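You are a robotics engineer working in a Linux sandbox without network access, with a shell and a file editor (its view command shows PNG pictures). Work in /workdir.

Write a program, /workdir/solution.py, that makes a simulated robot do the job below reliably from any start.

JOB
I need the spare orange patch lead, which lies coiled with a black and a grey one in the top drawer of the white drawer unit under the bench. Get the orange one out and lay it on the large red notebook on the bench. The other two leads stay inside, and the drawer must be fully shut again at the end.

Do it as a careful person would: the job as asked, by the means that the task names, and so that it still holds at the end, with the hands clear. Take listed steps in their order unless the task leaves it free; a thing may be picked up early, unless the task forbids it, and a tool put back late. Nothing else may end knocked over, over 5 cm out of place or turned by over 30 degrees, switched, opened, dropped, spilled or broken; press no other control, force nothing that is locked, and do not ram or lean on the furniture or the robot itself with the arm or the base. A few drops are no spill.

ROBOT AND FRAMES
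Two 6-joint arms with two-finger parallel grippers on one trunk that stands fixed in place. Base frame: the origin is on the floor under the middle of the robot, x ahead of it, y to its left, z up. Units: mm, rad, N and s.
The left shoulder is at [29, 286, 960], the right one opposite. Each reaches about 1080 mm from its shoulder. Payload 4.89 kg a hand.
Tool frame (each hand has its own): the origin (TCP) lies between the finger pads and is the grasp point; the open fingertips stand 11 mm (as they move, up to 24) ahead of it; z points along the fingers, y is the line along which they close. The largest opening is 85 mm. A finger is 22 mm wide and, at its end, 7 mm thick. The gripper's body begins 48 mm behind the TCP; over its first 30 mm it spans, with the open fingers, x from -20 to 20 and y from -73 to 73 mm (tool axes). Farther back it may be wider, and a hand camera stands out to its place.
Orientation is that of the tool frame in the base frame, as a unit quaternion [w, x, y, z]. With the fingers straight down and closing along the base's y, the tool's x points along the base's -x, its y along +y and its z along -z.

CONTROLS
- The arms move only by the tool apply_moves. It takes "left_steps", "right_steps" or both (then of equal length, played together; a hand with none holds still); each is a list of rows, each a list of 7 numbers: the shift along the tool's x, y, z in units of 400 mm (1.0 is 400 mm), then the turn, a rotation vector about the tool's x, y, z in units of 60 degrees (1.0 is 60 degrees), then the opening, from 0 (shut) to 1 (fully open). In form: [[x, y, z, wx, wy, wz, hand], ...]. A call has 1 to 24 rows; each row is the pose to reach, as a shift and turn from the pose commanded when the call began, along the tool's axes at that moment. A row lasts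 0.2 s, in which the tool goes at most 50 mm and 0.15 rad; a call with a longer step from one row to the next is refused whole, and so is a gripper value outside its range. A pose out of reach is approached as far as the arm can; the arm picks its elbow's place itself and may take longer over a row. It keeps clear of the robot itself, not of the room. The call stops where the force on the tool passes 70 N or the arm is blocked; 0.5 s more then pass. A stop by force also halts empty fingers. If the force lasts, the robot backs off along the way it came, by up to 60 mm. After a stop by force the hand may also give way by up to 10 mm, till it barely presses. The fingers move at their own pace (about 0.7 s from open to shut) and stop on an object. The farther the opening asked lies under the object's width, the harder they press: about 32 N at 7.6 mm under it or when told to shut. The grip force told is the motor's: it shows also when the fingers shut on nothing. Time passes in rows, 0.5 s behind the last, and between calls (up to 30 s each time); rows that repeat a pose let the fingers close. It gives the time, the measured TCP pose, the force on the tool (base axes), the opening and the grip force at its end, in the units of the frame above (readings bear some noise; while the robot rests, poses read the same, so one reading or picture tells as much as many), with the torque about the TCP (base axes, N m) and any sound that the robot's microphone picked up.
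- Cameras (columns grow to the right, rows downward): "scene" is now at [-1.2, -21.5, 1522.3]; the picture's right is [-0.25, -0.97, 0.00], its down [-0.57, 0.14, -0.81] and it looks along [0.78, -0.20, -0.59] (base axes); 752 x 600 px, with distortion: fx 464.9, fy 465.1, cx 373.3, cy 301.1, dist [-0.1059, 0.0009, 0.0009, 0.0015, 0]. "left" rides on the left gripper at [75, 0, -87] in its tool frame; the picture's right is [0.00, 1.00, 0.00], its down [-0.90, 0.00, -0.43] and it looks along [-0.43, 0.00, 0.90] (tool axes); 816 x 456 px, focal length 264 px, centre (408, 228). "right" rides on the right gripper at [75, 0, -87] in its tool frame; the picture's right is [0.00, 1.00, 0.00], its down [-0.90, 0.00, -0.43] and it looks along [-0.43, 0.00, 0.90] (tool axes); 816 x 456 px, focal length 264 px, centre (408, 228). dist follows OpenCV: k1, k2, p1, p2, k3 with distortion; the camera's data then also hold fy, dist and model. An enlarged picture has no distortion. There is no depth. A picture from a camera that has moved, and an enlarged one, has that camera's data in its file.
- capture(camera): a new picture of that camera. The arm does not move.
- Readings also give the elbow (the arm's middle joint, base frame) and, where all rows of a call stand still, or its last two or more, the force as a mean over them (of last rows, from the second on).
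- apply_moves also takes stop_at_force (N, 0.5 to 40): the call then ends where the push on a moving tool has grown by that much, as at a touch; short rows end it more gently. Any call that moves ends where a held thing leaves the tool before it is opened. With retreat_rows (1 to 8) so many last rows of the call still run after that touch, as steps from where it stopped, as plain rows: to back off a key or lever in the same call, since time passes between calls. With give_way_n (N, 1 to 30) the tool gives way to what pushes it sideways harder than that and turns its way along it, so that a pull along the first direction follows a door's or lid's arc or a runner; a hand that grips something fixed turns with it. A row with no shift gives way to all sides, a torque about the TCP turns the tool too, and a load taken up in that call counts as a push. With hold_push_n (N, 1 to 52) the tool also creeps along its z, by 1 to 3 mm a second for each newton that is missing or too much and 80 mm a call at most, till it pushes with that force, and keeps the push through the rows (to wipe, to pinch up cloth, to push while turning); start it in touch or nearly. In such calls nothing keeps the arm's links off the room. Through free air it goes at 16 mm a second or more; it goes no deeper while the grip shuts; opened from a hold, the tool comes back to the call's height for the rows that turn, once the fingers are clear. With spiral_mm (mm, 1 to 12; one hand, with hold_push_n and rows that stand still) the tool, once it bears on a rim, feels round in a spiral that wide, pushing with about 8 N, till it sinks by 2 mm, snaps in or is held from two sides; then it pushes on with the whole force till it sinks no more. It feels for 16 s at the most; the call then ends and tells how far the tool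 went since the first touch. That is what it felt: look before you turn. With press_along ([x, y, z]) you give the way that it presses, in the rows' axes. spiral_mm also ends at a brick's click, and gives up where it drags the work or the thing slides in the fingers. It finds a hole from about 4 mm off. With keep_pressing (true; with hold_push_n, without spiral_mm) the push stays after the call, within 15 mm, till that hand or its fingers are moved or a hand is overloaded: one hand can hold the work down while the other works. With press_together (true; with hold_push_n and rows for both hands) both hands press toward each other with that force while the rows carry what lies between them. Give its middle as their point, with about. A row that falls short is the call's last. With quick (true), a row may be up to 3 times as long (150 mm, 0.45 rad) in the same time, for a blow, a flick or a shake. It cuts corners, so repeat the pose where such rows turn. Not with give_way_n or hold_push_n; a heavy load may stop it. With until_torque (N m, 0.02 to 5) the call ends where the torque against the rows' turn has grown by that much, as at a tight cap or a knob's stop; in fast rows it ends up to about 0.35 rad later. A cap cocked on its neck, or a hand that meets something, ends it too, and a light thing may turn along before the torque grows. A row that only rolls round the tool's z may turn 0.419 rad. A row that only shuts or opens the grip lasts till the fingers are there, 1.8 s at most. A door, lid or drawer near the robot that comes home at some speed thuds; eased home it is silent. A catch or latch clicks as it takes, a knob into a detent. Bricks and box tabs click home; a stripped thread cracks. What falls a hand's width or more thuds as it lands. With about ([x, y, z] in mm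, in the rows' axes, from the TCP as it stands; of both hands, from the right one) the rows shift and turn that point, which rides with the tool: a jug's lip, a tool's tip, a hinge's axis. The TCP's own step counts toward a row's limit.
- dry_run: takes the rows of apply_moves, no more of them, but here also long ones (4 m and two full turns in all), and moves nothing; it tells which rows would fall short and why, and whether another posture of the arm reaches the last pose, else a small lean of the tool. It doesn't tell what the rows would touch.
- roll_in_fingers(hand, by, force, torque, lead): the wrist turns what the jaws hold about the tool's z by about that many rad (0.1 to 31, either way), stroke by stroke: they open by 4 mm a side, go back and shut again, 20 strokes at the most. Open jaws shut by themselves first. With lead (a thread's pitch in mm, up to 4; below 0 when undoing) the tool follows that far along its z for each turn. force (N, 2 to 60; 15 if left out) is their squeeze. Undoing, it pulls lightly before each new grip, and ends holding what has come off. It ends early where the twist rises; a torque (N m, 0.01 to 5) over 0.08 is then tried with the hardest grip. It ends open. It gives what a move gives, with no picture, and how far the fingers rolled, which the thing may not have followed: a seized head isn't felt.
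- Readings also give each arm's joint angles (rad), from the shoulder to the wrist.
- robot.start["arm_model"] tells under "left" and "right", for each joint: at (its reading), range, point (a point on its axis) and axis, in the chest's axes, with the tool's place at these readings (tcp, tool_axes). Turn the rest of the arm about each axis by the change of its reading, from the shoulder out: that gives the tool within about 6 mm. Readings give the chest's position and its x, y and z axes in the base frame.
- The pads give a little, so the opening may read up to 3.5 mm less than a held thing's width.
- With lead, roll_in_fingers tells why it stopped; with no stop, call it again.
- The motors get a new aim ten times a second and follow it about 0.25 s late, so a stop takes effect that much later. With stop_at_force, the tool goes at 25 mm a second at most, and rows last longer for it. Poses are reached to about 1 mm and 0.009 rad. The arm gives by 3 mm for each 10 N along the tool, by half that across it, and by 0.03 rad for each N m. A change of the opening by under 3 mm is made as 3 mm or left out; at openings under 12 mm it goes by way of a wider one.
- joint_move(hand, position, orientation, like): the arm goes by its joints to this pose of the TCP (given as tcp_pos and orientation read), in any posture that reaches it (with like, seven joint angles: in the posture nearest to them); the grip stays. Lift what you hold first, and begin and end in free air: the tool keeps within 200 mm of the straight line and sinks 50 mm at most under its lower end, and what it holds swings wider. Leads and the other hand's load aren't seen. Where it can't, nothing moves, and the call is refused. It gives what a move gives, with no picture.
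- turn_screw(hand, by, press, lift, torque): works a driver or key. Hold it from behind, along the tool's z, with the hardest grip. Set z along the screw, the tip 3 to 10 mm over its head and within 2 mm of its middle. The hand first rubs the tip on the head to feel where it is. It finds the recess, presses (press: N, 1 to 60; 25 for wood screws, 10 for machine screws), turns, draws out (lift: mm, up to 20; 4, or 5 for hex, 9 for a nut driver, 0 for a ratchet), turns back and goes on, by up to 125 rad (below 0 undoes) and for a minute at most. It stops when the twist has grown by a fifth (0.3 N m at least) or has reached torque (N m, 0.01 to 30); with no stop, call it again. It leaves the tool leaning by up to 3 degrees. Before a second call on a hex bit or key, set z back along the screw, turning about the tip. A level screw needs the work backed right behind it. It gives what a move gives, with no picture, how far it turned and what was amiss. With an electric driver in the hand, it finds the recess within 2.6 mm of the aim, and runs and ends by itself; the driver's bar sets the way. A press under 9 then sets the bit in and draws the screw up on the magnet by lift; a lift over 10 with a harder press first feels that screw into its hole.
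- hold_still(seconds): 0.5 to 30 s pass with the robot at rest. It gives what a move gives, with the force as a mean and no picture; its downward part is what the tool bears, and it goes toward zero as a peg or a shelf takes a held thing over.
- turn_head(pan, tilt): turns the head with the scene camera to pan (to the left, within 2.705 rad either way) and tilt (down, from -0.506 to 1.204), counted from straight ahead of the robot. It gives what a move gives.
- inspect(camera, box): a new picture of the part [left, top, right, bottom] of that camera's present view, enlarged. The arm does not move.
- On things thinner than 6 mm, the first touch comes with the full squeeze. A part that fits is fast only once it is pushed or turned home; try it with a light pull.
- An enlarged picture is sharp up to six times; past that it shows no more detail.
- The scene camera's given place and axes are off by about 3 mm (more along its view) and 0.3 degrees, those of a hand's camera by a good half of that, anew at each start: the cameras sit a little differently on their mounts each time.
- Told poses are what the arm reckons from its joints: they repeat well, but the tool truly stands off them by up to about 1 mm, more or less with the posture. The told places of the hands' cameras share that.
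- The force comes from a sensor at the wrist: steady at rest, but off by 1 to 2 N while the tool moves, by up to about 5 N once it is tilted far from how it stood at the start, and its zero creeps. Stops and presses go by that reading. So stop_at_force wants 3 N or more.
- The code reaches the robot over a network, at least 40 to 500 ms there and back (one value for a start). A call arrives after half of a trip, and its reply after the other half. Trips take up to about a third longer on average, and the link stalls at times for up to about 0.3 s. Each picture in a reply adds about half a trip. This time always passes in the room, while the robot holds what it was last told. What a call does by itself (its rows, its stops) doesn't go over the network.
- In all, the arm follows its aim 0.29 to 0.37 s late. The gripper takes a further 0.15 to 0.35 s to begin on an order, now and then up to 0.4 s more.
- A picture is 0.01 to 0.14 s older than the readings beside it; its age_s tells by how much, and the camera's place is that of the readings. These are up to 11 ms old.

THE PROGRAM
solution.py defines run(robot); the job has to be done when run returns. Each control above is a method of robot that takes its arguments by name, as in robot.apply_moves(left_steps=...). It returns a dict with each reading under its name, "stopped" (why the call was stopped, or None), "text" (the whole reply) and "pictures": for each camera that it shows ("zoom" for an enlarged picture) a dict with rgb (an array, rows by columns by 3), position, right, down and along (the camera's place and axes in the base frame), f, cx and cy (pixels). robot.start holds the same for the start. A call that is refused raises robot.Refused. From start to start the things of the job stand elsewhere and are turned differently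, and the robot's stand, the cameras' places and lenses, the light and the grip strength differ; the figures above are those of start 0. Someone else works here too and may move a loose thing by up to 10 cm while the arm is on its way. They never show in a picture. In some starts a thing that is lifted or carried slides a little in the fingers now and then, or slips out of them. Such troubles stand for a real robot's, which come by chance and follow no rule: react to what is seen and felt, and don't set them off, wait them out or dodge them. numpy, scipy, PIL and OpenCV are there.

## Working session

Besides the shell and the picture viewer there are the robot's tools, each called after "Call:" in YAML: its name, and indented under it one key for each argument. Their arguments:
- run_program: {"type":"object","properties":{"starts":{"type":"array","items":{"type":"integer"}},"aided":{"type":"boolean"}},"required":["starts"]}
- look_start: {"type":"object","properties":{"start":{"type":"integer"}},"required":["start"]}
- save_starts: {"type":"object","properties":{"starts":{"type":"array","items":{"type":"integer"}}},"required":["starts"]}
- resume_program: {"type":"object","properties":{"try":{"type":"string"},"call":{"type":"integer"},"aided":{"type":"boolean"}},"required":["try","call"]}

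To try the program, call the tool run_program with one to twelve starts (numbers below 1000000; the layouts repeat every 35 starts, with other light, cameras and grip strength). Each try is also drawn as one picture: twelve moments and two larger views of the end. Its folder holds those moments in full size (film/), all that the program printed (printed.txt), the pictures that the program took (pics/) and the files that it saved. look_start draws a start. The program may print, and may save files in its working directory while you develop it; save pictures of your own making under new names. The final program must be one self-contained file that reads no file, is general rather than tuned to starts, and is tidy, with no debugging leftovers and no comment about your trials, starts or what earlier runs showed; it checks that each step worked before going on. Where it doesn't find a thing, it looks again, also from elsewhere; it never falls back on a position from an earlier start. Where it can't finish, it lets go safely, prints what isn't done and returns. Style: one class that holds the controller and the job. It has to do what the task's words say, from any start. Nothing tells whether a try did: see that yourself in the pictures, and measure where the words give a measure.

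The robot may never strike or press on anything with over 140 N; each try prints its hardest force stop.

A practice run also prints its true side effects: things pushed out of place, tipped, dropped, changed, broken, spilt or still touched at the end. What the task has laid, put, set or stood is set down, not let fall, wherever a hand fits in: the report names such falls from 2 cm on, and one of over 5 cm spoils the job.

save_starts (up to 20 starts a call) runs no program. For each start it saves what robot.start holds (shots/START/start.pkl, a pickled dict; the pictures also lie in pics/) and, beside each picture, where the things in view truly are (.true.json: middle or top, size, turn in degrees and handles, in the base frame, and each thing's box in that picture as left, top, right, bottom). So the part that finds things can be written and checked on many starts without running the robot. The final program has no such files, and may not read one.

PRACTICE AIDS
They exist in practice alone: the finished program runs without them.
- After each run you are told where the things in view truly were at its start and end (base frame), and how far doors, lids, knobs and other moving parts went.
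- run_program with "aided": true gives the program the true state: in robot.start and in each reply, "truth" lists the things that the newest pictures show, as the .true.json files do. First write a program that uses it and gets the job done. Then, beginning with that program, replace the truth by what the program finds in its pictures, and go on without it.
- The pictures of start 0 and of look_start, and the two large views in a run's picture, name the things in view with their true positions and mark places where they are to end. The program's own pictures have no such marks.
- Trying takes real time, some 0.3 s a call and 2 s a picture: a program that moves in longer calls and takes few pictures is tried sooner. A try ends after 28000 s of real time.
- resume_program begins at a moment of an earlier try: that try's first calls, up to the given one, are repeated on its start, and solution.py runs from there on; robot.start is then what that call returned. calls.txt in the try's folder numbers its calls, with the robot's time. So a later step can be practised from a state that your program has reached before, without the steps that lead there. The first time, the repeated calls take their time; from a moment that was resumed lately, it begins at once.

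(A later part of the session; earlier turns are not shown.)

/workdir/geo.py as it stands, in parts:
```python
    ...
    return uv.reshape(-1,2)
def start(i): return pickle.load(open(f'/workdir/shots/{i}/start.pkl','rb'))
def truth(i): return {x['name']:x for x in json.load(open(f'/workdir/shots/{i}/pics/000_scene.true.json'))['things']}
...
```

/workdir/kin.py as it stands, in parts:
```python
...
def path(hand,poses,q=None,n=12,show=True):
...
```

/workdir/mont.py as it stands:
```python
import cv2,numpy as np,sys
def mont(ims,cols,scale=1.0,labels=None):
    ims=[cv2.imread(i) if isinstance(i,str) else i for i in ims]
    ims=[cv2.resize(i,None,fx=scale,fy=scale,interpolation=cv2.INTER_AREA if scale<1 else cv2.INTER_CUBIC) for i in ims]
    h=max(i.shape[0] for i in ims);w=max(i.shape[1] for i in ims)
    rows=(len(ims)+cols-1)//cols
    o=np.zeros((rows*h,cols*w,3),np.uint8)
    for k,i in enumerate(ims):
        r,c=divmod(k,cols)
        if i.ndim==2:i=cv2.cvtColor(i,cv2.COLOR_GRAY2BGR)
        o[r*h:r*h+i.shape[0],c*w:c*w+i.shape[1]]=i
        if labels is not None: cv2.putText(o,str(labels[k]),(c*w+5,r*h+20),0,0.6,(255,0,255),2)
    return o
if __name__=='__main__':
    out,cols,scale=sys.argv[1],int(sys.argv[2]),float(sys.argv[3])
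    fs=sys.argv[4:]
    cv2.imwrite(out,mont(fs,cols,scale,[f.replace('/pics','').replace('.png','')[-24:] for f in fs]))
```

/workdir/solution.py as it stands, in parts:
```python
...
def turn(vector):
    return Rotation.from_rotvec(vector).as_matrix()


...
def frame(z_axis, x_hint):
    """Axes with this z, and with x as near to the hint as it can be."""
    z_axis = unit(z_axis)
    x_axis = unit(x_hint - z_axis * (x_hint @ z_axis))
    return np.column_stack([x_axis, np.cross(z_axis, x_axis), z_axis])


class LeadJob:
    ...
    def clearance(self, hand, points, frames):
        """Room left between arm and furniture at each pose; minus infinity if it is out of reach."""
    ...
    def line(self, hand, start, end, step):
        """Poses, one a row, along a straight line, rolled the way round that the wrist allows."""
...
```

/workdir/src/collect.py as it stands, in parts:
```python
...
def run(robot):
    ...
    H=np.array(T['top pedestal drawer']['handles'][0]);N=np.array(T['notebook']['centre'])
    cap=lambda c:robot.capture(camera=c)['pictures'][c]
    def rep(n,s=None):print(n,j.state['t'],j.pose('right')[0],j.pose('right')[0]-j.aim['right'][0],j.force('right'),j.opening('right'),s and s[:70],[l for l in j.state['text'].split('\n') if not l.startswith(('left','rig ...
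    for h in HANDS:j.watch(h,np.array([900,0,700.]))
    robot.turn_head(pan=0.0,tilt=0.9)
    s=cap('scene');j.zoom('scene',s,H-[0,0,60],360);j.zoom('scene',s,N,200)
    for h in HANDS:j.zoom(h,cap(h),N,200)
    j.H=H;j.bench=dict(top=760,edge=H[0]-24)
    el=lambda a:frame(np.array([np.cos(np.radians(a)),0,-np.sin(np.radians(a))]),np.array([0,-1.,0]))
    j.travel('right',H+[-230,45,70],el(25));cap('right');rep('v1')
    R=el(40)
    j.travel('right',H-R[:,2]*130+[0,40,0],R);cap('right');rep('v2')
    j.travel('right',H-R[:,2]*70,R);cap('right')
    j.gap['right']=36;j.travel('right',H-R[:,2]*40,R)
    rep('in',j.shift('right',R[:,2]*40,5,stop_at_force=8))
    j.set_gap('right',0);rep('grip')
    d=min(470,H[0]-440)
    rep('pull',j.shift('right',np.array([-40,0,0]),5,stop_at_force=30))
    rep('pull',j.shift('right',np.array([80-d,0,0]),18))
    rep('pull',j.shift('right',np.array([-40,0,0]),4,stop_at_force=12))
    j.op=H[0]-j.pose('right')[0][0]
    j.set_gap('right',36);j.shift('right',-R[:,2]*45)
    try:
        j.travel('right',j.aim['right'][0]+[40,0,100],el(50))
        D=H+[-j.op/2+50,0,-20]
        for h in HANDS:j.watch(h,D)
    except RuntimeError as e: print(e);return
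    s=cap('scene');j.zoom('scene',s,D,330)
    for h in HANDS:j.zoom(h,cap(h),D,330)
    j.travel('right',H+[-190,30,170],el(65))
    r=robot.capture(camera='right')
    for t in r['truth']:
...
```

Call:
run_program:
  starts: [3,17]
  aided: true

```text
start 3: the program ran to its end; ended at 39 s after 24 calls; force stops 0; side effects: drawers drawer3 was changed; picture: runs/009_start3/film.png
truly, at the start (base frame, mm): notebook middle [899.0, -12.0, 766.0], turned 147.0 degrees; top pedestal drawer middle [1056.0, -70.0, 503.0], slid to 0.0 (shut 0.0, open 455.0)
truly, at the end (base frame, mm): notebook middle [899.0, -12.0, 766.0], turned 147.0 degrees; top pedestal drawer middle [682.0, -70.0, 503.0], slid to 374.2 (shut 0.0, open 455.0)
truly, parts that move: top pedestal drawer slides from 0 (shut) to 455 (open) mm: 0 at the start, 0 to 374.2 on the way, 374.2 at the end; middle pedestal drawer slides from 0 (shut) to 455 (open) mm: 0 at the start, 0 to 0 on the way, 0 at the end; ink pad lid turns from 0 (shut) to 115 (open) degrees: -0 at the start, -0 to -0 on the way, -0 at the end
v1 14.1 [584.6 -25.4 585.9] [-0.4 -0.4 -0.1] [ 0.1  0.3 -1.4] 85.3 None []
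v2 16.2 [715.1 -29.9 599.3] [-0.3  0.1 -0.3] [ 0.  -0.3 -1.5] 85.3 None []
in 22.9 [814.7 -70.  516.3] [-0.3  0.   0.3] [-0.6 -0.2 -1.3] 36.4 None []
grip 24.9 [815.  -69.9 516.7] [0.  0.1 0.7] [2.2 0.  0.5] 11.2 None []
pull 27.4 [776.8 -69.9 516.6] [1.8 0.1 0.6] [4.6 0.2 2.5] 11.2 None []
pull 31.7 [481.3 -69.9 516.7] [1.3 0.1 0.7] [4.5 0.8 3. ] 11.2 None []
pull 34.6 [441.1 -69.9 516.6] [1.1 0.1 0.6] [3.7 1.  3. ] 11.2 None []
the right arm has no clear way

start 17: the program ran to its end; ended at 37 s after 24 calls; force stops 0; side effects: drawers drawer3 was changed; picture: runs/009_start17/film.png
truly, at the start (base frame, mm): notebook middle [1033.0, 29.0, 766.0], turned 11.0 degrees; top pedestal drawer middle [1156.0, -120.0, 503.0], slid to 0.0 (shut 0.0, open 455.0)
truly, at the end (base frame, mm): notebook middle [1033.0, 29.0, 766.0], turned 11.0 degrees; top pedestal drawer middle [701.0, -120.0, 503.0], slid to 455.0 (shut 0.0, open 455.0)
truly, parts that move: top pedestal drawer slides from 0 (shut) to 455 (open) mm: 0 at the start, 0 to 455 on the way, 455 at the end; middle pedestal drawer slides from 0 (shut) to 455 (open) mm: 0 at the start, 0 to 0 on the way, 0 at the end; ink pad lid turns from 0 (shut) to 115 (open) degrees: -0 at the start, -0 to -0 on the way, -0 at the end
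v1 13.2 [684.8 -74.2 586.2] [-0.2  0.8  0.2] [-1.9  0.5 -1.7] 85.2 None []
v2 15.2 [815.3 -80.  600.5] [-0.1  0.   0.9] [-1.8  0.8 -1.6] 85.2 None []
in 21.8 [ 914.9 -119.6  516.1] [-0.1  0.4  0.1] [-1.7  0.3 -1. ] 35.6 None []
grip 23.4 [ 915.  -119.6  516.3] [0.  0.4 0.3] [-1.7  0.7 -1. ] 11.2 None []
pull 26.0 [ 876.2 -119.4  516.3] [1.2 0.6 0.3] [ 3.3  0.  -0.7] 11.2 None []
pull 31.3 [ 486.3 -119.6  516.5] [1.3 0.4 0.5] [ 3.2 -0.6 -1.6] 11.2 None []
pull 33.8 [ 460.2 -119.6  516.5] [0.  0.4 0.5] [0.  0.5 0.9] 11.2 stopped in row 9 (right hand): the force on the tool changed by as muc []
the right arm has no clear way
```

```bash
cd /workdir; cat > tmp/t.py <<'E'
import sys,re;sys.path.insert(0,'/workdir')
exec(open('solution.py').read())
import geo
class Rb: start=geo.start(0)
j=LeadJob(Rb)
def el(a,yaw=0,sx=-1):
    return frame(np.array([np.cos(np.radians(a)),0,-np.sin(np.radians(a))]),np.array([0,sx,0.]))@turn([0,np.radians(yaw),0])
for Hx,bar in((815,360),(815,385),(865,410),(915,460)):
  for y in(-20,-120):
    j.H=np.array([Hx,y,516.]);j.op=Hx-bar;j.bench=dict(top=760,edge=Hx-24)
    B=np.array([bar,y,516.])
    out=[]
    for e0 in(40,50,60):
     for yaw in(0,-25,25):
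      best=(-99,)
      R=el(e0,yaw);a=(B-R[:,2]*35,R)
      c0=j.clearance('right',B,R)[0]
      for e1 in(50,65,80,95):
        for dx in(0,20,40):
            b=(B+[dx,0,110],el(e1,yaw))
            c=j.clearance('right',*zip(a,*j.line('right',a,b,8))).min()
            best=max(best,(round(float(max(c,-99))),e1,dx))
      out.append(f'{e0}/{yaw}:{c0:.0f},{best}')
    print(bar,y,' '.join(out).replace(', ',','))
print(el(40,25)[:,2])
E
python3 tmp/t.py
```

```text
360 -20 40/0:-7,(-48,95,40) 40/-25:10,(-28,95,40) 40/25:10,(-48,95,40) 50/0:-15,(-48,95,40) 50/-25:7,(-21,95,40) 50/25:-15,(-48,95,40) 60/0:-9,(-46,80,40) 60/-25:1,(-14,50,40) 60/25:-28,(-41,95,40)
360 -120 40/0:-7,(-48,95,40) 40/-25:-inf,(-99,95,40) 40/25:10,(-48,95,40) 50/0:-15,(-48,95,40) 50/-25:7,(-99,95,40) 50/25:-1,(-48,95,40) 60/0:-8,(-48,95,40) 60/-25:1,(-25,50,40) 60/25:-28,(-48,95,40)
385 -20 40/0:-1,(-34,95,40) 40/-25:10,(-10,95,40) 40/25:10,(-42,95,40) 50/0:7,(-33,80,40) 50/-25:7,(4,50,40) 50/25:-8,(-41,95,40) 60/0:2,(-32,95,40) 60/-25:1,(4,50,40) 60/25:-7,(-20,95,40)
385 -120 40/0:-1,(-38,50,40) 40/-25:-inf,(-99,95,40) 40/25:10,(-43,95,40) 50/0:7,(-37,50,40) 50/-25:7,(-99,95,40) 50/25:7,(-40,95,40) 60/0:2,(-37,80,40) 60/-25:1,(-9,50,40) 60/25:-13,(-33,95,40)
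410 -20 40/0:10,(-19,95,40) 40/-25:10,(9,95,20) 40/25:10,(-26,80,40) 50/0:7,(-15,50,40) 50/-25:7,(13,80,20) 50/25:7,(-26,95,40) 60/0:2,(-14,95,40) 60/-25:1,(14,95,0) 60/25:1,(1,95,40)
410 -120 40/0:10,(-19,50,40) 40/-25:-inf,(-99,95,40) 40/25:10,(-25,80,40) 50/0:7,(-17,50,40) 50/-25:7,(10,50,40) 50/25:7,(-26,95,40) 60/0:2,(-19,95,40) 60/-25:1,(7,50,40) 60/25:1,(-11,95,40)
460 -20 40/0:10,(19,50,20) 40/-25:10,(26,50,0) 40/25:10,(13,95,20) 50/0:7,(20,95,0) 50/-25:7,(23,50,0) 50/25:7,(17,95,0) 60/0:2,(18,65,0) 60/-25:1,(18,50,0) 60/25:1,(18,50,0)
460 -120 40/0:10,(15,95,20) 40/-25:10,(25,65,0) 40/25:10,(13,95,20) 50/0:7,(15,65,20) 50/-25:7,(23,50,0) 50/25:7,(15,95,0) 60/0:2,(18,65,0) 60/-25:1,(18,50,0) 60/25:1,(18,50,0)
[ 0.69427204 -0.42261826 -0.58256342]
```

```bash
cd /workdir; python3 - <<'E'
s=open('src/collect.py').read()
s=s.replace("el=lambda a:frame(np.array([np.cos(np.radians(a)),0,-np.sin(np.radians(a))]),np.array([0,-1.,0]))","el=lambda a,y=-15:frame(np.array([np.cos(np.radians(a)),0,-np.sin(np.radians(a))]),np.array([0,-1.,0]))@turn([0,np.radians(y),0])")
s=s.replace("el(25)","el(25,0)").replace("R=el(40)","R=el(45)").replace("H[0]-440","H[0]-430")
s=s.replace("j.aim['right'][0]+[40,0,100],el(50)","H+[20-j.op,0,110],el(65)").replace("-R[:,2]*45","-R[:,2]*35")
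open('src/collect.py','w').write(s)
E
cat src/head.py src/motion.py src/collect.py > solution.py
cat > fake.py <<'E'
import numpy as np,geo,copy
from scipy.spatial.transform import Rotation as Rot
class Fake:
    class Refused(Exception):pass
    def __init__(s,i):
        s.start=geo.start(i);s.start['truth']=list(geo.truth(i).values());s.s=dict(s.start)
    def apply_moves(s,left_steps=None,right_steps=None,**k):
        s.s=dict(s.s)
        for h,rows in(('left',left_steps),('right',right_steps)):
            if rows:
                assert len(rows)<=24
                a=np.array([[0]*7]+rows);assert np.linalg.norm(np.diff(a[:,:3],axis=0),axis=1).max()*400<=50
                r=Rot.from_rotvec(a[:,3:6]*np.pi/3);assert (r[:-1].inv()*r[1:]).magnitude().max()<=.15
                R=Rot.from_quat(s.s[h+'_orientation'],scalar_first=True)
                s.s[h+'_tcp_pos']=s.s[h+'_tcp_pos']+R.apply(a[-1,:3]*400);s.s[h+'_orientation']=(R*r[-1]).as_quat(scalar_first=True)
                s.s['t']+=len(rows)*.2+.8
        return s.s
    def capture(s,**k):return s.start
    inspect=capture
    def turn_head(s,**k):return s.s
E
python3 -c "
import solution,fake
for i in (3,4,5,8,11,17):print(i);solution.run(fake.Fake(i))" | grep -v -E '^(v1|v2|in|grip|pull)'
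```

```text
3
4
5
8
11
17
```

Call:
run_program:
  starts: [1,2,3,4,5,6,7,8,9,11,17,19]
  aided: true

```text
start 1: the program ran to its end; ended at 48 s after 35 calls; force stops 0; side effects: drawers drawer3 was changed; picture: runs/010_start1/film.png
truly, at the start (base frame, mm): notebook middle [942.0, 149.0, 766.0], turned 90.0 degrees; top pedestal drawer middle [1106.0, -70.0, 503.0], slid to 0.0 (shut 0.0, open 455.0)
truly, at the end (base frame, mm): coiled patch lead middle [710.0, -165.0, 499.0], turned -40.0 degrees; notebook middle [942.0, 149.0, 766.0], turned 90.0 degrees; top pedestal drawer middle [671.0, -70.0, 503.0], slid to 435.1 (shut 0.0, open 455.0); coiled patch lead middle [611.0, -26.0, 499.0], turned -90.0 degrees; coiled patch lead middle [842.0, -35.0, 499.0], turned 10.0 degrees
truly, parts that move: top pedestal drawer slides from 0 (shut) to 455 (open) mm: 0 at the start, 0 to 435.1 on the way, 435.1 at the end; middle pedestal drawer slides from 0 (shut) to 455 (open) mm: 0 at the start, 0 to 0 on the way, 0 at the end; ink pad lid turns from 0 (shut) to 115 (open) degrees: -0 at the start, -0 to -0 on the way, -0 at the end
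v1 12.8 [634.  -24.3 586.4] [-1.   0.7  0.4] [-0.8 -1.7  1.8] 85.0 None []
v2 14.8 [775.7 -63.1 604.9] [-0.5  0.5  0.1] [-0.6 -1.2  1.2] 85.0 None []
in 20.9 [864.7 -69.9 516.2] [-0.3  0.1  0.2] [-0.6 -1.8  1.8] 36.4 None []
grip 22.6 [865.8 -69.5 517.7] [0.8 0.5 1.7] [ 2.3 -1.6  3.8] 11.5 None []
pull 25.0 [826.4 -69.4 517.6] [1.4 0.6 1.6] [ 4.1 -0.6  3.4] 11.5 None []
pull 29.8 [469.8 -68.8 517.2] [-0.2  1.2  1.2] [3.8 2.7 3.8] 11.5 None []
pull 32.6 [431.  -68.9 517.2] [1.  1.1 1.2] [3.8 3.7 3.7] 11.5 None []
LEAD [279. -95. -17.] [119.0, 118.0, 18.0] -40.0
LEAD [180.  44. -17.] [119.0, 115.0, 18.0] -90.0
LEAD [411.  35. -17.] [122.0, 119.0, 18.0] 10.0

start 2: the program ran to its end; ended at 43 s after 35 calls; force stops 0; side effects: drawers drawer3 was changed; picture: runs/010_start2/film.png
truly, at the start (base frame, mm): notebook middle [947.0, 74.0, 766.0], turned 150.0 degrees; top pedestal drawer middle [1106.0, -70.0, 503.0], slid to 0.0 (shut 0.0, open 455.0)
truly, at the end (base frame, mm): coiled patch lead middle [775.0, -173.0, 499.0], turned -25.0 degrees; notebook middle [947.0, 74.0, 766.0], turned 150.0 degrees; top pedestal drawer middle [672.0, -70.0, 503.0], slid to 433.3 (shut 0.0, open 455.0); coiled patch lead middle [650.0, -2.0, 499.0], turned -90.0 degrees; coiled patch lead middle [881.0, -11.0, 499.0], turned 10.0 degrees
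truly, parts that move: top pedestal drawer slides from 0 (shut) to 455 (open) mm: 0 at the start, 0 to 433.3 on the way, 433.3 at the end; middle pedestal drawer slides from 0 (shut) to 455 (open) mm: 0 at the start, 0 to 0 on the way, 0 at the end; ink pad lid turns from 0 (shut) to 115 (open) degrees: -0 at the start, -0 to -0 on the way, -0 at the end
v1 11.5 [634.9 -25.7 586.4] [-0.1 -0.7  0.4] [-1.8  0.3 -3.2] 85.1 None []
v2 13.3 [776.5 -64.3 604.6] [ 0.3 -0.7 -0.2] [-1.4  0.6 -1.7] 85.1 None []
in 18.7 [864.8 -70.2 515.9] [-0.2 -0.2 -0.1] [-0.9  0.  -0.9] 35.9 None []
grip 20.4 [864.9 -70.2 516.2] [-0.1 -0.2  0.2] [-0.7  0.4 -0.1] 11.5 None []
pull 22.6 [827.2 -70.2 516.2] [ 2.2 -0.2  0.2] [ 3.   1.9 -1.9] 11.5 None []
pull 27.3 [470.6 -70.1 516.3] [ 0.6 -0.1  0.3] [ 1.   1.5 -1.2] 11.5 None []
pull 29.9 [431.6 -70.3 516.5] [ 1.6 -0.3  0.5] [ 3.3 -0.4 -1.7] 11.5 None []
LEAD [ 343.4 -103.   -17. ] [119.0, 118.0, 18.0] -25.0
LEAD [218.4  68.  -17. ] [119.0, 115.0, 18.0] -90.0
LEAD [449.4  59.  -17. ] [122.0, 119.0, 18.0] 10.0

start 3: the program ran to its end; ended at 52 s after 35 calls; force stops 0; side effects: drawers drawer3 was changed; picture: runs/010_start3/film.png
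truly, at the start (base frame, mm): notebook middle [899.0, -12.0, 766.0], turned 147.0 degrees; top pedestal drawer middle [1056.0, -70.0, 503.0], slid to 0.0 (shut 0.0, open 455.0)
truly, at the end (base frame, mm): coiled patch lead middle [711.0, -171.0, 499.0], turned -40.0 degrees; notebook middle [899.0, -12.0, 766.0], turned 147.0 degrees; top pedestal drawer middle [671.0, -70.0, 503.0], slid to 384.6 (shut 0.0, open 455.0); coiled patch lead middle [612.0, -32.0, 499.0], turned -90.0 degrees; coiled patch lead middle [843.0, -41.0, 499.0], turned 10.0 degrees
truly, parts that move: top pedestal drawer slides from 0 (shut) to 455 (open) mm: 0 at the start, 0 to 384.6 on the way, 384.6 at the end; middle pedestal drawer slides from 0 (shut) to 455 (open) mm: 0 at the start, 0 to 0 on the way, 0 at the end; ink pad lid turns from 0 (shut) to 115 (open) degrees: -0 at the start, -0 to -0 on the way, -0 at the end
v1 14.1 [584.4 -24.7 586.2] [-0.6  0.3  0.2] [-0.1  0.3 -1.6] 85.3 None []
v2 16.4 [725.7 -63.7 604.4] [-0.5 -0.1 -0.4] [-1.   0.1 -0.7] 85.3 None []
in 23.2 [814.5 -70.4 516.3] [-0.5 -0.4  0.3] [-0.8 -0.2  0.2] 36.4 None []
grip 25.1 [814.7 -70.4 516.6] [-0.3 -0.4  0.6] [-1.2  0.   3.5] 11.6 None []
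pull 27.6 [776.2 -70.2 516.5] [ 1.2 -0.2  0.5] [4.5 1.  0.4] 11.6 None []
pull 31.9 [471.1 -70.1 516.7] [ 1.1 -0.1  0.7] [3.9 0.3 3.2] 11.6 None []
pull 34.8 [430.7 -70.4 516.5] [ 0.7 -0.4  0.5] [4.2 0.4 3.2] 11.6 None []
LEAD [ 280.3 -101.   -17. ] [119.0, 118.0, 18.0] -40.0
LEAD [181.3  38.  -17. ] [119.0, 115.0, 18.0] -90.0
LEAD [412.3  29.  -17. ] [122.0, 119.0, 18.0] 10.0

start 4: the program ran to its end; ended at 54 s after 35 calls; force stops 0; side effects: drawers drawer3 was changed; picture: runs/010_start4/film.png
truly, at the start (base frame, mm): notebook middle [964.0, -28.0, 766.0], turned 115.0 degrees; top pedestal drawer middle [1106.0, -20.0, 503.0], slid to 0.0 (shut 0.0, open 455.0)
truly, at the end (base frame, mm): coiled patch lead middle [711.0, -121.0, 499.0], turned -40.0 degrees; notebook middle [964.0, -28.0, 766.0], turned 115.0 degrees; top pedestal drawer middle [671.0, -20.0, 503.0], slid to 434.2 (shut 0.0, open 455.0); coiled patch lead middle [612.0, 18.0, 499.0], turned -90.0 degrees; coiled patch lead middle [843.0, 9.0, 499.0], turned 10.0 degrees
truly, parts that move: top pedestal drawer slides from 0 (shut) to 455 (open) mm: 0 at the start, 0 to 434.2 on the way, 434.2 at the end; middle pedestal drawer slides from 0 (shut) to 455 (open) mm: 0 at the start, 0 to 0 on the way, 0 at the end; ink pad lid turns from 0 (shut) to 115 (open) degrees: -0 at the start, -0 to -0 on the way, -0 at the end
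v1 14.5 [634.9  24.9 586. ] [-0.1 -0.1  0. ] [-0.8  1.  -0.8] 85.3 None []
v2 16.9 [775.7 -13.8 604.8] [-0.5 -0.2  0. ] [-0.9  1.1 -1. ] 85.3 None []
in 23.6 [864.7 -20.3 516.1] [-0.3 -0.3  0.1] [-0.9  0.8 -0.1] 36.4 None []
grip 25.6 [865.1 -20.3 516.6] [ 0.1 -0.3  0.6] [0.8 1.  0.5] 11.6 None []
pull 28.1 [826.6 -20.5 516.6] [ 1.6 -0.5  0.6] [ 3.9  0.5 -0.6] 11.6 None []
pull 33.0 [471.4 -20.3 516.6] [ 1.4 -0.3  0.6] [4.3 1.3 3.4] 11.6 None []
pull 36.0 [431.1 -20.6 516.5] [ 1.1 -0.6  0.5] [3.8 2.7 3.3] 11.6 None []
LEAD [ 279.9 -101.   -17. ] [119.0, 118.0, 18.0] -40.0
LEAD [180.9  38.  -17. ] [119.0, 115.0, 18.0] -90.0
LEAD [411.9  29.  -17. ] [122.0, 119.0, 18.0] 10.0

start 5: the program ran to its end; ended at 44 s after 35 calls; force stops 0; side effects: drawers drawer3 was changed; picture: runs/010_start5/film.png
truly, at the start (base frame, mm): notebook middle [951.0, -122.0, 766.0], turned 56.0 degrees; top pedestal drawer middle [1106.0, -120.0, 503.0], slid to 0.0 (shut 0.0, open 455.0)
truly, at the end (base frame, mm): coiled patch lead middle [687.0, -209.0, 499.0], turned -6.0 degrees; notebook middle [951.0, -122.0, 766.0], turned 56.0 degrees; top pedestal drawer middle [673.0, -120.0, 503.0], slid to 433.1 (shut 0.0, open 455.0); coiled patch lead middle [613.0, -28.0, 499.0], turned -90.0 degrees; coiled patch lead middle [844.0, -37.0, 499.0], turned 10.0 degrees
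truly, parts that move: top pedestal drawer slides from 0 (shut) to 455 (open) mm: 0 at the start, 0 to 433.1 on the way, 433.1 at the end; middle pedestal drawer slides from 0 (shut) to 455 (open) mm: 0 at the start, 0 to 0 on the way, 0 at the end; ink pad lid turns from 0 (shut) to 115 (open) degrees: -0 at the start, -0 to -0 on the way, -0 at the end
v1 11.2 [635.  -74.6 586.4] [0.  0.4 0.4] [-0.5  0.5 -2.5] 85.3 None []
v2 13.0 [ 776.5 -113.4  605.4] [0.3 0.2 0.6] [-1.2  0.5 -2.2] 85.3 None []
in 18.6 [ 865.4 -119.7  516.5] [0.4 0.3 0.5] [-0.5  0.4 -1.4] 35.9 None []
grip 20.4 [ 864.3 -119.8  515.7] [-0.7  0.2 -0.3] [-2.8  0.9 -2.5] 11.7 None []
pull 22.7 [ 827.1 -119.8  516. ] [2.1 0.2 0. ] [ 3.5  0.7 -0.8] 11.7 None []
pull 27.4 [ 471.7 -120.   516.6] [1.7 0.  0.6] [ 3.   0.9 -1.2] 11.7 None []
pull 30.1 [ 431.2 -120.1  516.6] [ 1.2 -0.1  0.6] [ 4.2 -2.6 -2. ] 11.7 None []
LEAD [255.8 -89.  -17. ] [119.0, 118.0, 18.0] -6.0
LEAD [181.8  92.  -17. ] [119.0, 115.0, 18.0] -90.0
LEAD [412.8  83.  -17. ] [122.0, 119.0, 18.0] 10.0

start 6: the program ran to its end; ended at 45 s after 35 calls; force stops 0; side effects: drawers drawer3 was changed; picture: runs/010_start6/film.png
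truly, at the start (base frame, mm): notebook middle [944.0, 95.0, 766.0], turned 157.0 degrees; top pedestal drawer middle [1106.0, -20.0, 503.0], slid to 0.0 (shut 0.0, open 455.0)
truly, at the end (base frame, mm): coiled patch lead middle [740.0, -113.0, 499.0], turned 119.0 degrees; notebook middle [944.0, 95.0, 766.0], turned 157.0 degrees; top pedestal drawer middle [672.0, -20.0, 503.0], slid to 434.0 (shut 0.0, open 455.0); coiled patch lead middle [612.0, 68.0, 499.0], turned -90.0 degrees; coiled patch lead middle [843.0, 59.0, 499.0], turned 10.0 degrees
truly, parts that move: top pedestal drawer slides from 0 (shut) to 455 (open) mm: 0 at the start, 0 to 434 on the way, 434 at the end; middle pedestal drawer slides from 0 (shut) to 455 (open) mm: 0 at the start, 0 to 0 on the way, 0 at the end; ink pad lid turns from 0 (shut) to 115 (open) degrees: -0 at the start, -0 to -0 on the way, -0 at the end
v1 12.0 [634.   25.3 586.4] [-1.   0.3  0.4] [-2.2  3.  -1.5] 85.2 None []
v2 13.8 [775.4 -12.9 605.1] [-0.8  0.7  0.3] [-1.   3.  -1.6] 85.2 None []
in 19.4 [864.6 -19.1 516.1] [-0.4  0.9  0.1] [-1.   2.6 -1.6] 36.4 None []
grip 20.9 [864.8 -19.1 516.4] [-0.2  0.9  0.4] [0.2 2.8 0.1] 11.6 None []
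pull 23.2 [825.6 -19.1 516.6] [0.6 0.9 0.6] [ 2.9  2.1 -1.6] 11.6 None []
pull 27.9 [470.6 -19.5 516.6] [0.6 0.5 0.6] [ 2.7  1.9 -1.2] 11.6 None []
pull 30.6 [430.5 -19.4 516.8] [0.5 0.6 0.8] [ 3.9  4.2 -1.4] 11.6 None []
LEAD [309.5 -93.  -17. ] [119.0, 118.0, 18.0] 119.0
LEAD [181.5  88.  -17. ] [119.0, 115.0, 18.0] -90.0
LEAD [412.5  79.  -17. ] [122.0, 119.0, 18.0] 10.0

start 7: the program ran to its end; ended at 51 s after 35 calls; force stops 0; side effects: drawers drawer3 was changed; picture: runs/010_start7/film.png
truly, at the start (base frame, mm): notebook middle [931.0, -85.0, 766.0], turned -159.0 degrees; top pedestal drawer middle [1106.0, -120.0, 503.0], slid to 0.0 (shut 0.0, open 455.0)
truly, at the end (base frame, mm): coiled patch lead middle [697.0, -216.0, 499.0], turned -51.0 degrees; notebook middle [931.0, -85.0, 766.0], turned -159.0 degrees; top pedestal drawer middle [671.0, -120.0, 503.0], slid to 434.4 (shut 0.0, open 455.0); coiled patch lead middle [660.0, -52.0, 499.0], turned -90.0 degrees; coiled patch lead middle [891.0, -61.0, 499.0], turned 10.0 degrees
truly, parts that move: top pedestal drawer slides from 0 (shut) to 455 (open) mm: 0 at the start, 0 to 434.4 on the way, 434.4 at the end; middle pedestal drawer slides from 0 (shut) to 455 (open) mm: 0 at the start, 0 to 0 on the way, 0 at the end; ink pad lid turns from 0 (shut) to 115 (open) degrees: -0 at the start, -0 to -0 on the way, -0 at the end
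v1 13.5 [634.8 -75.1 585.8] [-0.2 -0.1 -0.2] [2.6 0.8 1.6] 85.3 None []
v2 15.8 [ 776.7 -113.5  604.1] [ 0.5  0.1 -0.7] [1.3 0.5 0.6] 85.3 None []
in 22.5 [ 865.3 -120.2  515.7] [ 0.3 -0.2 -0.3] [0.7 0.6 0.7] 36.0 None []
grip 24.5 [ 865.2 -120.4  515.6] [ 0.2 -0.4 -0.4] [0.6 0.6 0.6] 11.5 None []
pull 27.0 [ 826.5 -120.6  515.7] [ 1.5 -0.6 -0.3] [6.1 1.1 0.1] 11.5 None []
pull 31.9 [ 471.5 -120.6  515.6] [ 1.5 -0.6 -0.4] [ 6.9 -2.9  0.9] 11.5 None []
pull 34.8 [ 431.  -120.7  515.3] [ 1.  -0.7 -0.7] [ 5.7 -2.1  0.1] 11.5 None []
LEAD [266. -96. -17.] [119.0, 118.0, 18.0] -51.0
LEAD [229.  68. -17.] [119.0, 115.0, 18.0] -90.0
LEAD [460.  59. -17.] [122.0, 119.0, 18.0] 10.0

start 8: the program ran to its end; ended at 48 s after 35 calls; force stops 0; side effects: drawers drawer3 was changed; picture: runs/010_start8/film.png
truly, at the start (base frame, mm): notebook middle [1011.0, -26.0, 766.0], turned 130.0 degrees; top pedestal drawer middle [1156.0, -70.0, 503.0], slid to 0.0 (shut 0.0, open 455.0)
truly, at the end (base frame, mm): coiled patch lead middle [740.0, -174.0, 499.0], turned -40.0 degrees; notebook middle [1011.0, -26.0, 766.0], turned 130.0 degrees; top pedestal drawer middle [701.0, -70.0, 503.0], slid to 455.0 (shut 0.0, open 455.0); coiled patch lead middle [641.0, -37.0, 499.0], turned -90.0 degrees; coiled patch lead middle [872.0, -46.0, 499.0], turned 10.0 degrees
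truly, parts that move: top pedestal drawer slides from 0 (shut) to 455 (open) mm: 0 at the start, 0 to 455 on the way, 455 at the end; middle pedestal drawer slides from 0 (shut) to 455 (open) mm: 0 at the start, 0 to 0 on the way, 0 at the end; ink pad lid turns from 0 (shut) to 115 (open) degrees: -0 at the start, -0 to -0 on the way, -0 at the end
v1 12.9 [684.7 -24.9 586. ] [-0.3  0.1  0. ] [ 1.2  1.3 -1. ] 85.3 None []
v2 14.9 [826.5 -63.5 604.6] [ 0.3  0.1 -0.2] [ 0.1  1.  -1.6] 85.3 None []
in 21.1 [915.  -69.6 516.3] [0.  0.4 0.3] [ 0.7  0.7 -1. ] 36.0 None []
grip 22.9 [915.  -69.7 516. ] [0.  0.3 0. ] [-0.1  0.4 -0.9] 11.6 None []
pull 25.3 [875.9 -69.4 516.1] [0.9 0.6 0.1] [ 3.8  0.5 -0.7] 11.6 None []
pull 30.5 [485.7 -69.9 516.2] [0.7 0.1 0.2] [ 3.9 -0.1 -1.2] 11.6 None []
pull 33.0 [459.9 -70.  516.2] [0.  0.  0.2] [ 3.1  0.9 -0.4] 11.6 stopped in row 9 (right hand): the force on the tool changed by as muc []
LEAD [ 280.1 -104.   -17. ] [119.0, 118.0, 18.0] -40.0
LEAD [181.1  33.  -17. ] [119.0, 115.0, 18.0] -90.0
LEAD [412.1  24.  -17. ] [122.0, 119.0, 18.0] 10.0

start 9: the program ran to its end; ended at 63 s after 35 calls; force stops 0; side effects: drawers drawer3 was changed; picture: runs/010_start9/film.png
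truly, at the start (base frame, mm): notebook middle [901.0, -135.0, 766.0], turned 60.0 degrees; top pedestal drawer middle [1056.0, -70.0, 503.0], slid to 0.0 (shut 0.0, open 455.0)
truly, at the end (base frame, mm): coiled patch lead middle [714.0, -174.0, 499.0], turned 83.0 degrees; notebook middle [901.0, -135.0, 766.0], turned 60.0 degrees; top pedestal drawer middle [672.0, -70.0, 503.0], slid to 384.0 (shut 0.0, open 455.0); coiled patch lead middle [666.0, -2.0, 499.0], turned -90.0 degrees; coiled patch lead middle [897.0, -11.0, 499.0], turned 10.0 degrees
truly, parts that move: top pedestal drawer slides from 0 (shut) to 455 (open) mm: 0 at the start, 0 to 384 on the way, 384 at the end; middle pedestal drawer slides from 0 (shut) to 455 (open) mm: 0 at the start, 0 to 0 on the way, 0 at the end; ink pad lid turns from 0 (shut) to 115 (open) degrees: -0 at the start, -0 to -0 on the way, -0 at the end
v1 17.3 [584.  -25.3 586.2] [-1.  -0.3  0.2] [ 2.7 -3.6 -2.1] 85.2 None []
v2 20.2 [725.6 -64.3 604.8] [-0.6 -0.7  0. ] [ 2.5 -1.3 -1.4] 85.2 None []
in 28.5 [814.4 -69.9 515.8] [-0.6  0.1 -0.2] [ 1.9 -1.6 -1.6] 36.4 None []
grip 30.7 [814.5 -70.  516. ] [-0.5  0.   0. ] [ 2.2 -1.6 -0.3] 11.6 None []
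pull 33.5 [775.9 -70.  516.4] [0.9 0.  0.4] [ 7.  -1.4 -1.1] 11.6 None []
pull 38.1 [470.7 -70.3 516.4] [ 0.7 -0.3  0.4] [ 6.6 -2.2 -1.7] 11.6 None []
pull 41.3 [430.9 -70.3 516.4] [ 0.9 -0.3  0.4] [ 7.2 -1.8 -1.7] 11.6 None []
LEAD [ 283.1 -104.   -17. ] [119.0, 118.0, 18.0] 83.0
LEAD [235.1  68.  -17. ] [119.0, 115.0, 18.0] -90.0
LEAD [466.1  59.  -17. ] [122.0, 119.0, 18.0] 10.0

start 11: the program ran to its end; ended at 53 s after 35 calls; force stops 0; side effects: drawers drawer3 was changed; picture: runs/010_start11/film.png
truly, at the start (base frame, mm): notebook middle [1018.0, 29.0, 766.0], turned 71.0 degrees; top pedestal drawer middle [1156.0, -20.0, 503.0], slid to 0.0 (shut 0.0, open 455.0)
truly, at the end (base frame, mm): coiled patch lead middle [740.0, -120.0, 499.0], turned -40.0 degrees; notebook middle [1018.0, 29.0, 766.0], turned 71.0 degrees; top pedestal drawer middle [701.0, -20.0, 503.0], slid to 455.0 (shut 0.0, open 455.0); coiled patch lead middle [641.0, 19.0, 499.0], turned -90.0 degrees; coiled patch lead middle [872.0, 10.0, 499.0], turned 10.0 degrees
truly, parts that move: top pedestal drawer slides from 0 (shut) to 455 (open) mm: 0 at the start, 0 to 455 on the way, 455 at the end; middle pedestal drawer slides from 0 (shut) to 455 (open) mm: 0 at the start, 0 to 0 on the way, 0 at the end; ink pad lid turns from 0 (shut) to 115 (open) degrees: -0 at the start, -0 to -0 on the way, -0 at the end
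v1 14.7 [684.7  25.1 586.3] [-0.3  0.1  0.3] [-2.2 -0.5 -0.4] 85.3 None []
v2 17.0 [825.9 -13.4 604.7] [-0.3  0.2 -0.1] [-2.   0.3 -0.7] 85.3 None []
in 23.7 [914.5 -19.7 515.8] [-0.5  0.3 -0.2] [-2.8  0.1 -0.5] 36.0 None []
grip 25.6 [914.8 -19.8 516.5] [-0.2  0.2  0.5] [-0.8  0.4  0.7] 11.5 None []
pull 28.1 [876.  -19.7 516.6] [1.  0.3 0.6] [2.1 1.2 0.4] 11.5 None []
pull 33.4 [485.5 -19.7 516.5] [0.5 0.3 0.5] [ 1.8  0.6 -0.4] 11.5 None []
pull 36.0 [459.8 -19.7 516.7] [0.  0.3 0.7] [-0.2  1.1  0.2] 11.5 stopped in row 9 (right hand): the force on the tool changed by as muc []
LEAD [ 280.2 -100.   -17. ] [119.0, 118.0, 18.0] -40.0
LEAD [181.2  39.  -17. ] [119.0, 115.0, 18.0] -90.0
LEAD [412.2  30.  -17. ] [122.0, 119.0, 18.0] 10.0

start 17: the program ran to its end; ended at 49 s after 35 calls; force stops 0; side effects: drawers drawer3 was changed; picture: runs/010_start17/film.png
truly, at the start (base frame, mm): notebook middle [1033.0, 29.0, 766.0], turned 11.0 degrees; top pedestal drawer middle [1156.0, -120.0, 503.0], slid to 0.0 (shut 0.0, open 455.0)
truly, at the end (base frame, mm): coiled patch lead middle [738.0, -219.0, 499.0], turned -67.0 degrees; notebook middle [1033.0, 29.0, 766.0], turned 11.0 degrees; top pedestal drawer middle [701.0, -120.0, 503.0], slid to 455.0 (shut 0.0, open 455.0); coiled patch lead middle [681.0, -52.0, 499.0], turned -90.0 degrees; coiled patch lead middle [912.0, -61.0, 499.0], turned 10.0 degrees
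truly, parts that move: top pedestal drawer slides from 0 (shut) to 455 (open) mm: 0 at the start, 0 to 455 on the way, 455 at the end; middle pedestal drawer slides from 0 (shut) to 455 (open) mm: 0 at the start, 0 to 0 on the way, 0 at the end; ink pad lid turns from 0 (shut) to 115 (open) degrees: -0 at the start, -0 to -0 on the way, -0 at the end
v1 13.2 [684.8 -74.2 586.2] [-0.2  0.8  0.2] [-1.9  0.5 -1.7] 85.2 None []
v2 15.4 [ 825.8 -113.8  605.5] [-0.4 -0.2  0.7] [-1.3  0.4 -0.6] 85.2 None []
in 21.9 [ 914.7 -119.3  516.6] [-0.3  0.7  0.6] [-1.2  0.5 -0.3] 35.6 None []
grip 23.6 [ 914.8 -119.2  516.8] [-0.2  0.8  0.8] [-1.8 -0.2  0.5] 11.6 None []
pull 26.1 [ 876.5 -119.4  516.7] [1.5 0.6 0.7] [ 2.9 -0.2 -0.9] 11.6 None []
pull 31.4 [ 485.9 -119.3  516.8] [0.9 0.7 0.8] [ 3.2 -0.5  0.1] 11.6 None []
pull 34.0 [ 459.7 -119.3  516.8] [0.  0.7 0.8] [ 0.6  0.8 -0.1] 11.6 stopped in row 10 (right hand): the force on the tool changed by as mu []
LEAD [278.3 -99.  -17. ] [119.0, 118.0, 18.0] -67.0
LEAD [221.3  68.  -17. ] [119.0, 115.0, 18.0] -90.0
LEAD [452.3  59.  -17. ] [122.0, 119.0, 18.0] 10.0

start 19: the program ran to its end; ended at 58 s after 35 calls; force stops 0; side effects: drawers drawer3 was changed; picture: runs/010_start19/film.png
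truly, at the start (base frame, mm): notebook middle [917.0, 151.0, 766.0], turned 164.0 degrees; top pedestal drawer middle [1056.0, -70.0, 503.0], slid to 0.0 (shut 0.0, open 455.0)
truly, at the end (base frame, mm): coiled patch lead middle [711.0, -174.0, 499.0], turned -40.0 degrees; notebook middle [917.0, 151.0, 766.0], turned 164.0 degrees; top pedestal drawer middle [672.0, -70.0, 503.0], slid to 384.2 (shut 0.0, open 455.0); coiled patch lead middle [612.0, -35.0, 499.0], turned -90.0 degrees; coiled patch lead middle [843.0, -44.0, 499.0], turned 10.0 degrees
truly, parts that move: top pedestal drawer slides from 0 (shut) to 455 (open) mm: 0 at the start, 0 to 384.2 on the way, 384.2 at the end; middle pedestal drawer slides from 0 (shut) to 455 (open) mm: 0 at the start, 0 to 0 on the way, 0 at the end; ink pad lid turns from 0 (shut) to 115 (open) degrees: -0 at the start, -0 to -0 on the way, -0 at the end
v1 15.9 [584.2 -24.6 586.3] [-0.8  0.4  0.3] [-1.1 -2.6 -0.7] 85.2 None []
v2 18.5 [725.6 -63.6 604.4] [-0.6  0.  -0.4] [-1.  -1.7 -1. ] 85.2 None []
in 26.2 [814.5 -70.2 516. ] [-0.5 -0.2  0. ] [-1.  -1.6 -0.8] 36.0 None []
grip 28.2 [814.8 -70.1 516.1] [-0.2 -0.1  0.1] [-1.3 -1.9 -0.1] 11.6 None []
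pull 30.9 [775.7 -70.1 515.9] [ 0.7 -0.1 -0.1] [ 3.4 -1.9 -0.7] 11.6 None []
pull 35.3 [470.2 -70.2 516.2] [ 0.2 -0.2  0.2] [ 3.5 -1.3 -0.5] 11.6 None []
pull 38.4 [430.7 -70.2 516.4] [ 0.7 -0.2  0.4] [ 3.7 -2.7  0. ] 11.6 None []
LEAD [ 280.3 -104.   -17. ] [119.0, 118.0, 18.0] -40.0
LEAD [181.3  35.  -17. ] [119.0, 115.0, 18.0] -90.0
LEAD [412.3  26.  -17. ] [122.0, 119.0, 18.0] 10.0
```

```bash
cd /workdir; grep -H LEAD runs/010*/printed.txt | sed 's/runs.010_//; s/printed.txt//'; ls runs/010_start1/pics | grep png
```

```text
start1/:LEAD [279. -95. -17.] [119.0, 118.0, 18.0] -40.0
start1/:LEAD [180.  44. -17.] [119.0, 115.0, 18.0] -90.0
start1/:LEAD [411.  35. -17.] [122.0, 119.0, 18.0] 10.0
start11/:LEAD [ 280.2 -100.   -17. ] [119.0, 118.0, 18.0] -40.0
start11/:LEAD [181.2  39.  -17. ] [119.0, 115.0, 18.0] -90.0
start11/:LEAD [412.2  30.  -17. ] [122.0, 119.0, 18.0] 10.0
start17/:LEAD [278.3 -99.  -17. ] [119.0, 118.0, 18.0] -67.0
start17/:LEAD [221.3  68.  -17. ] [119.0, 115.0, 18.0] -90.0
start17/:LEAD [452.3  59.  -17. ] [122.0, 119.0, 18.0] 10.0
start19/:LEAD [ 280.3 -104.   -17. ] [119.0, 118.0, 18.0] -40.0
start19/:LEAD [181.3  35.  -17. ] [119.0, 115.0, 18.0] -90.0
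start19/:LEAD [412.3  26.  -17. ] [122.0, 119.0, 18.0] 10.0
start2/:LEAD [ 343.4 -103.   -17. ] [119.0, 118.0, 18.0] -25.0
start2/:LEAD [218.4  68.  -17. ] [119.0, 115.0, 18.0] -90.0
start2/:LEAD [449.4  59.  -17. ] [122.0, 119.0, 18.0] 10.0
start3/:LEAD [ 280.3 -101.   -17. ] [119.0, 118.0, 18.0] -40.0
start3/:LEAD [181.3  38.  -17. ] [119.0, 115.0, 18.0] -90.0
start3/:LEAD [412.3  29.  -17. ] [122.0, 119.0, 18.0] 10.0
start4/:LEAD [ 279.9 -101.   -17. ] [119.0, 118.0, 18.0] -40.0
start4/:LEAD [180.9  38.  -17. ] [119.0, 115.0, 18.0] -90.0
start4/:LEAD [411.9  29.  -17. ] [122.0, 119.0, 18.0] 10.0
start5/:LEAD [255.8 -89.  -17. ] [119.0, 118.0, 18.0] -6.0
start5/:LEAD [181.8  92.  -17. ] [119.0, 115.0, 18.0] -90.0
start5/:LEAD [412.8  83.  -17. ] [122.0, 119.0, 18.0] 10.0
start6/:LEAD [309.5 -93.  -17. ] [119.0, 118.0, 18.0] 119.0
start6/:LEAD [181.5  88.  -17. ] [119.0, 115.0, 18.0] -90.0
start6/:LEAD [412.5  79.  -17. ] [122.0, 119.0, 18.0] 10.0
start7/:LEAD [266. -96. -17.] [119.0, 118.0, 18.0] -51.0
start7/:LEAD [229.  68. -17.] [119.0, 115.0, 18.0] -90.0
start7/:LEAD [460.  59. -17.] [122.0, 119.0, 18.0] 10.0
start8/:LEAD [ 280.1 -104.   -17. ] [119.0, 118.0, 18.0] -40.0
start8/:LEAD [181.1  33.  -17. ] [119.0, 115.0, 18.0] -90.0
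start8/:LEAD [412.1  24.  -17. ] [122.0, 119.0, 18.0] 10.0
start9/:LEAD [ 283.1 -104.   -17. ] [119.0, 118.0, 18.0] 83.0
start9/:LEAD [235.1  68.  -17. ] [119.0, 115.0, 18.0] -90.0
start9/:LEAD [466.1  59.  -17. ] [122.0, 119.0, 18.0] 10.0
000_left.png
000_right.png
000_scene.png
005_scene.png
006_zoom.png
007_zoom.png
008_right.png
009_zoom.png
010_left.png
011_zoom.png
014_right.png
016_right.png
018_right.png
035_scene.png
036_zoom.png
037_right.png
038_zoom.png
039_left.png
040_zoom.png
042_right.png
```

```bash
cd /workdir; python3 mont.py tmp/a.jpg 4 0.55 $(ls runs/010_start19/pics/*.png | grep -v -E '000_|005_|035_')
```

```text
(no output)
```

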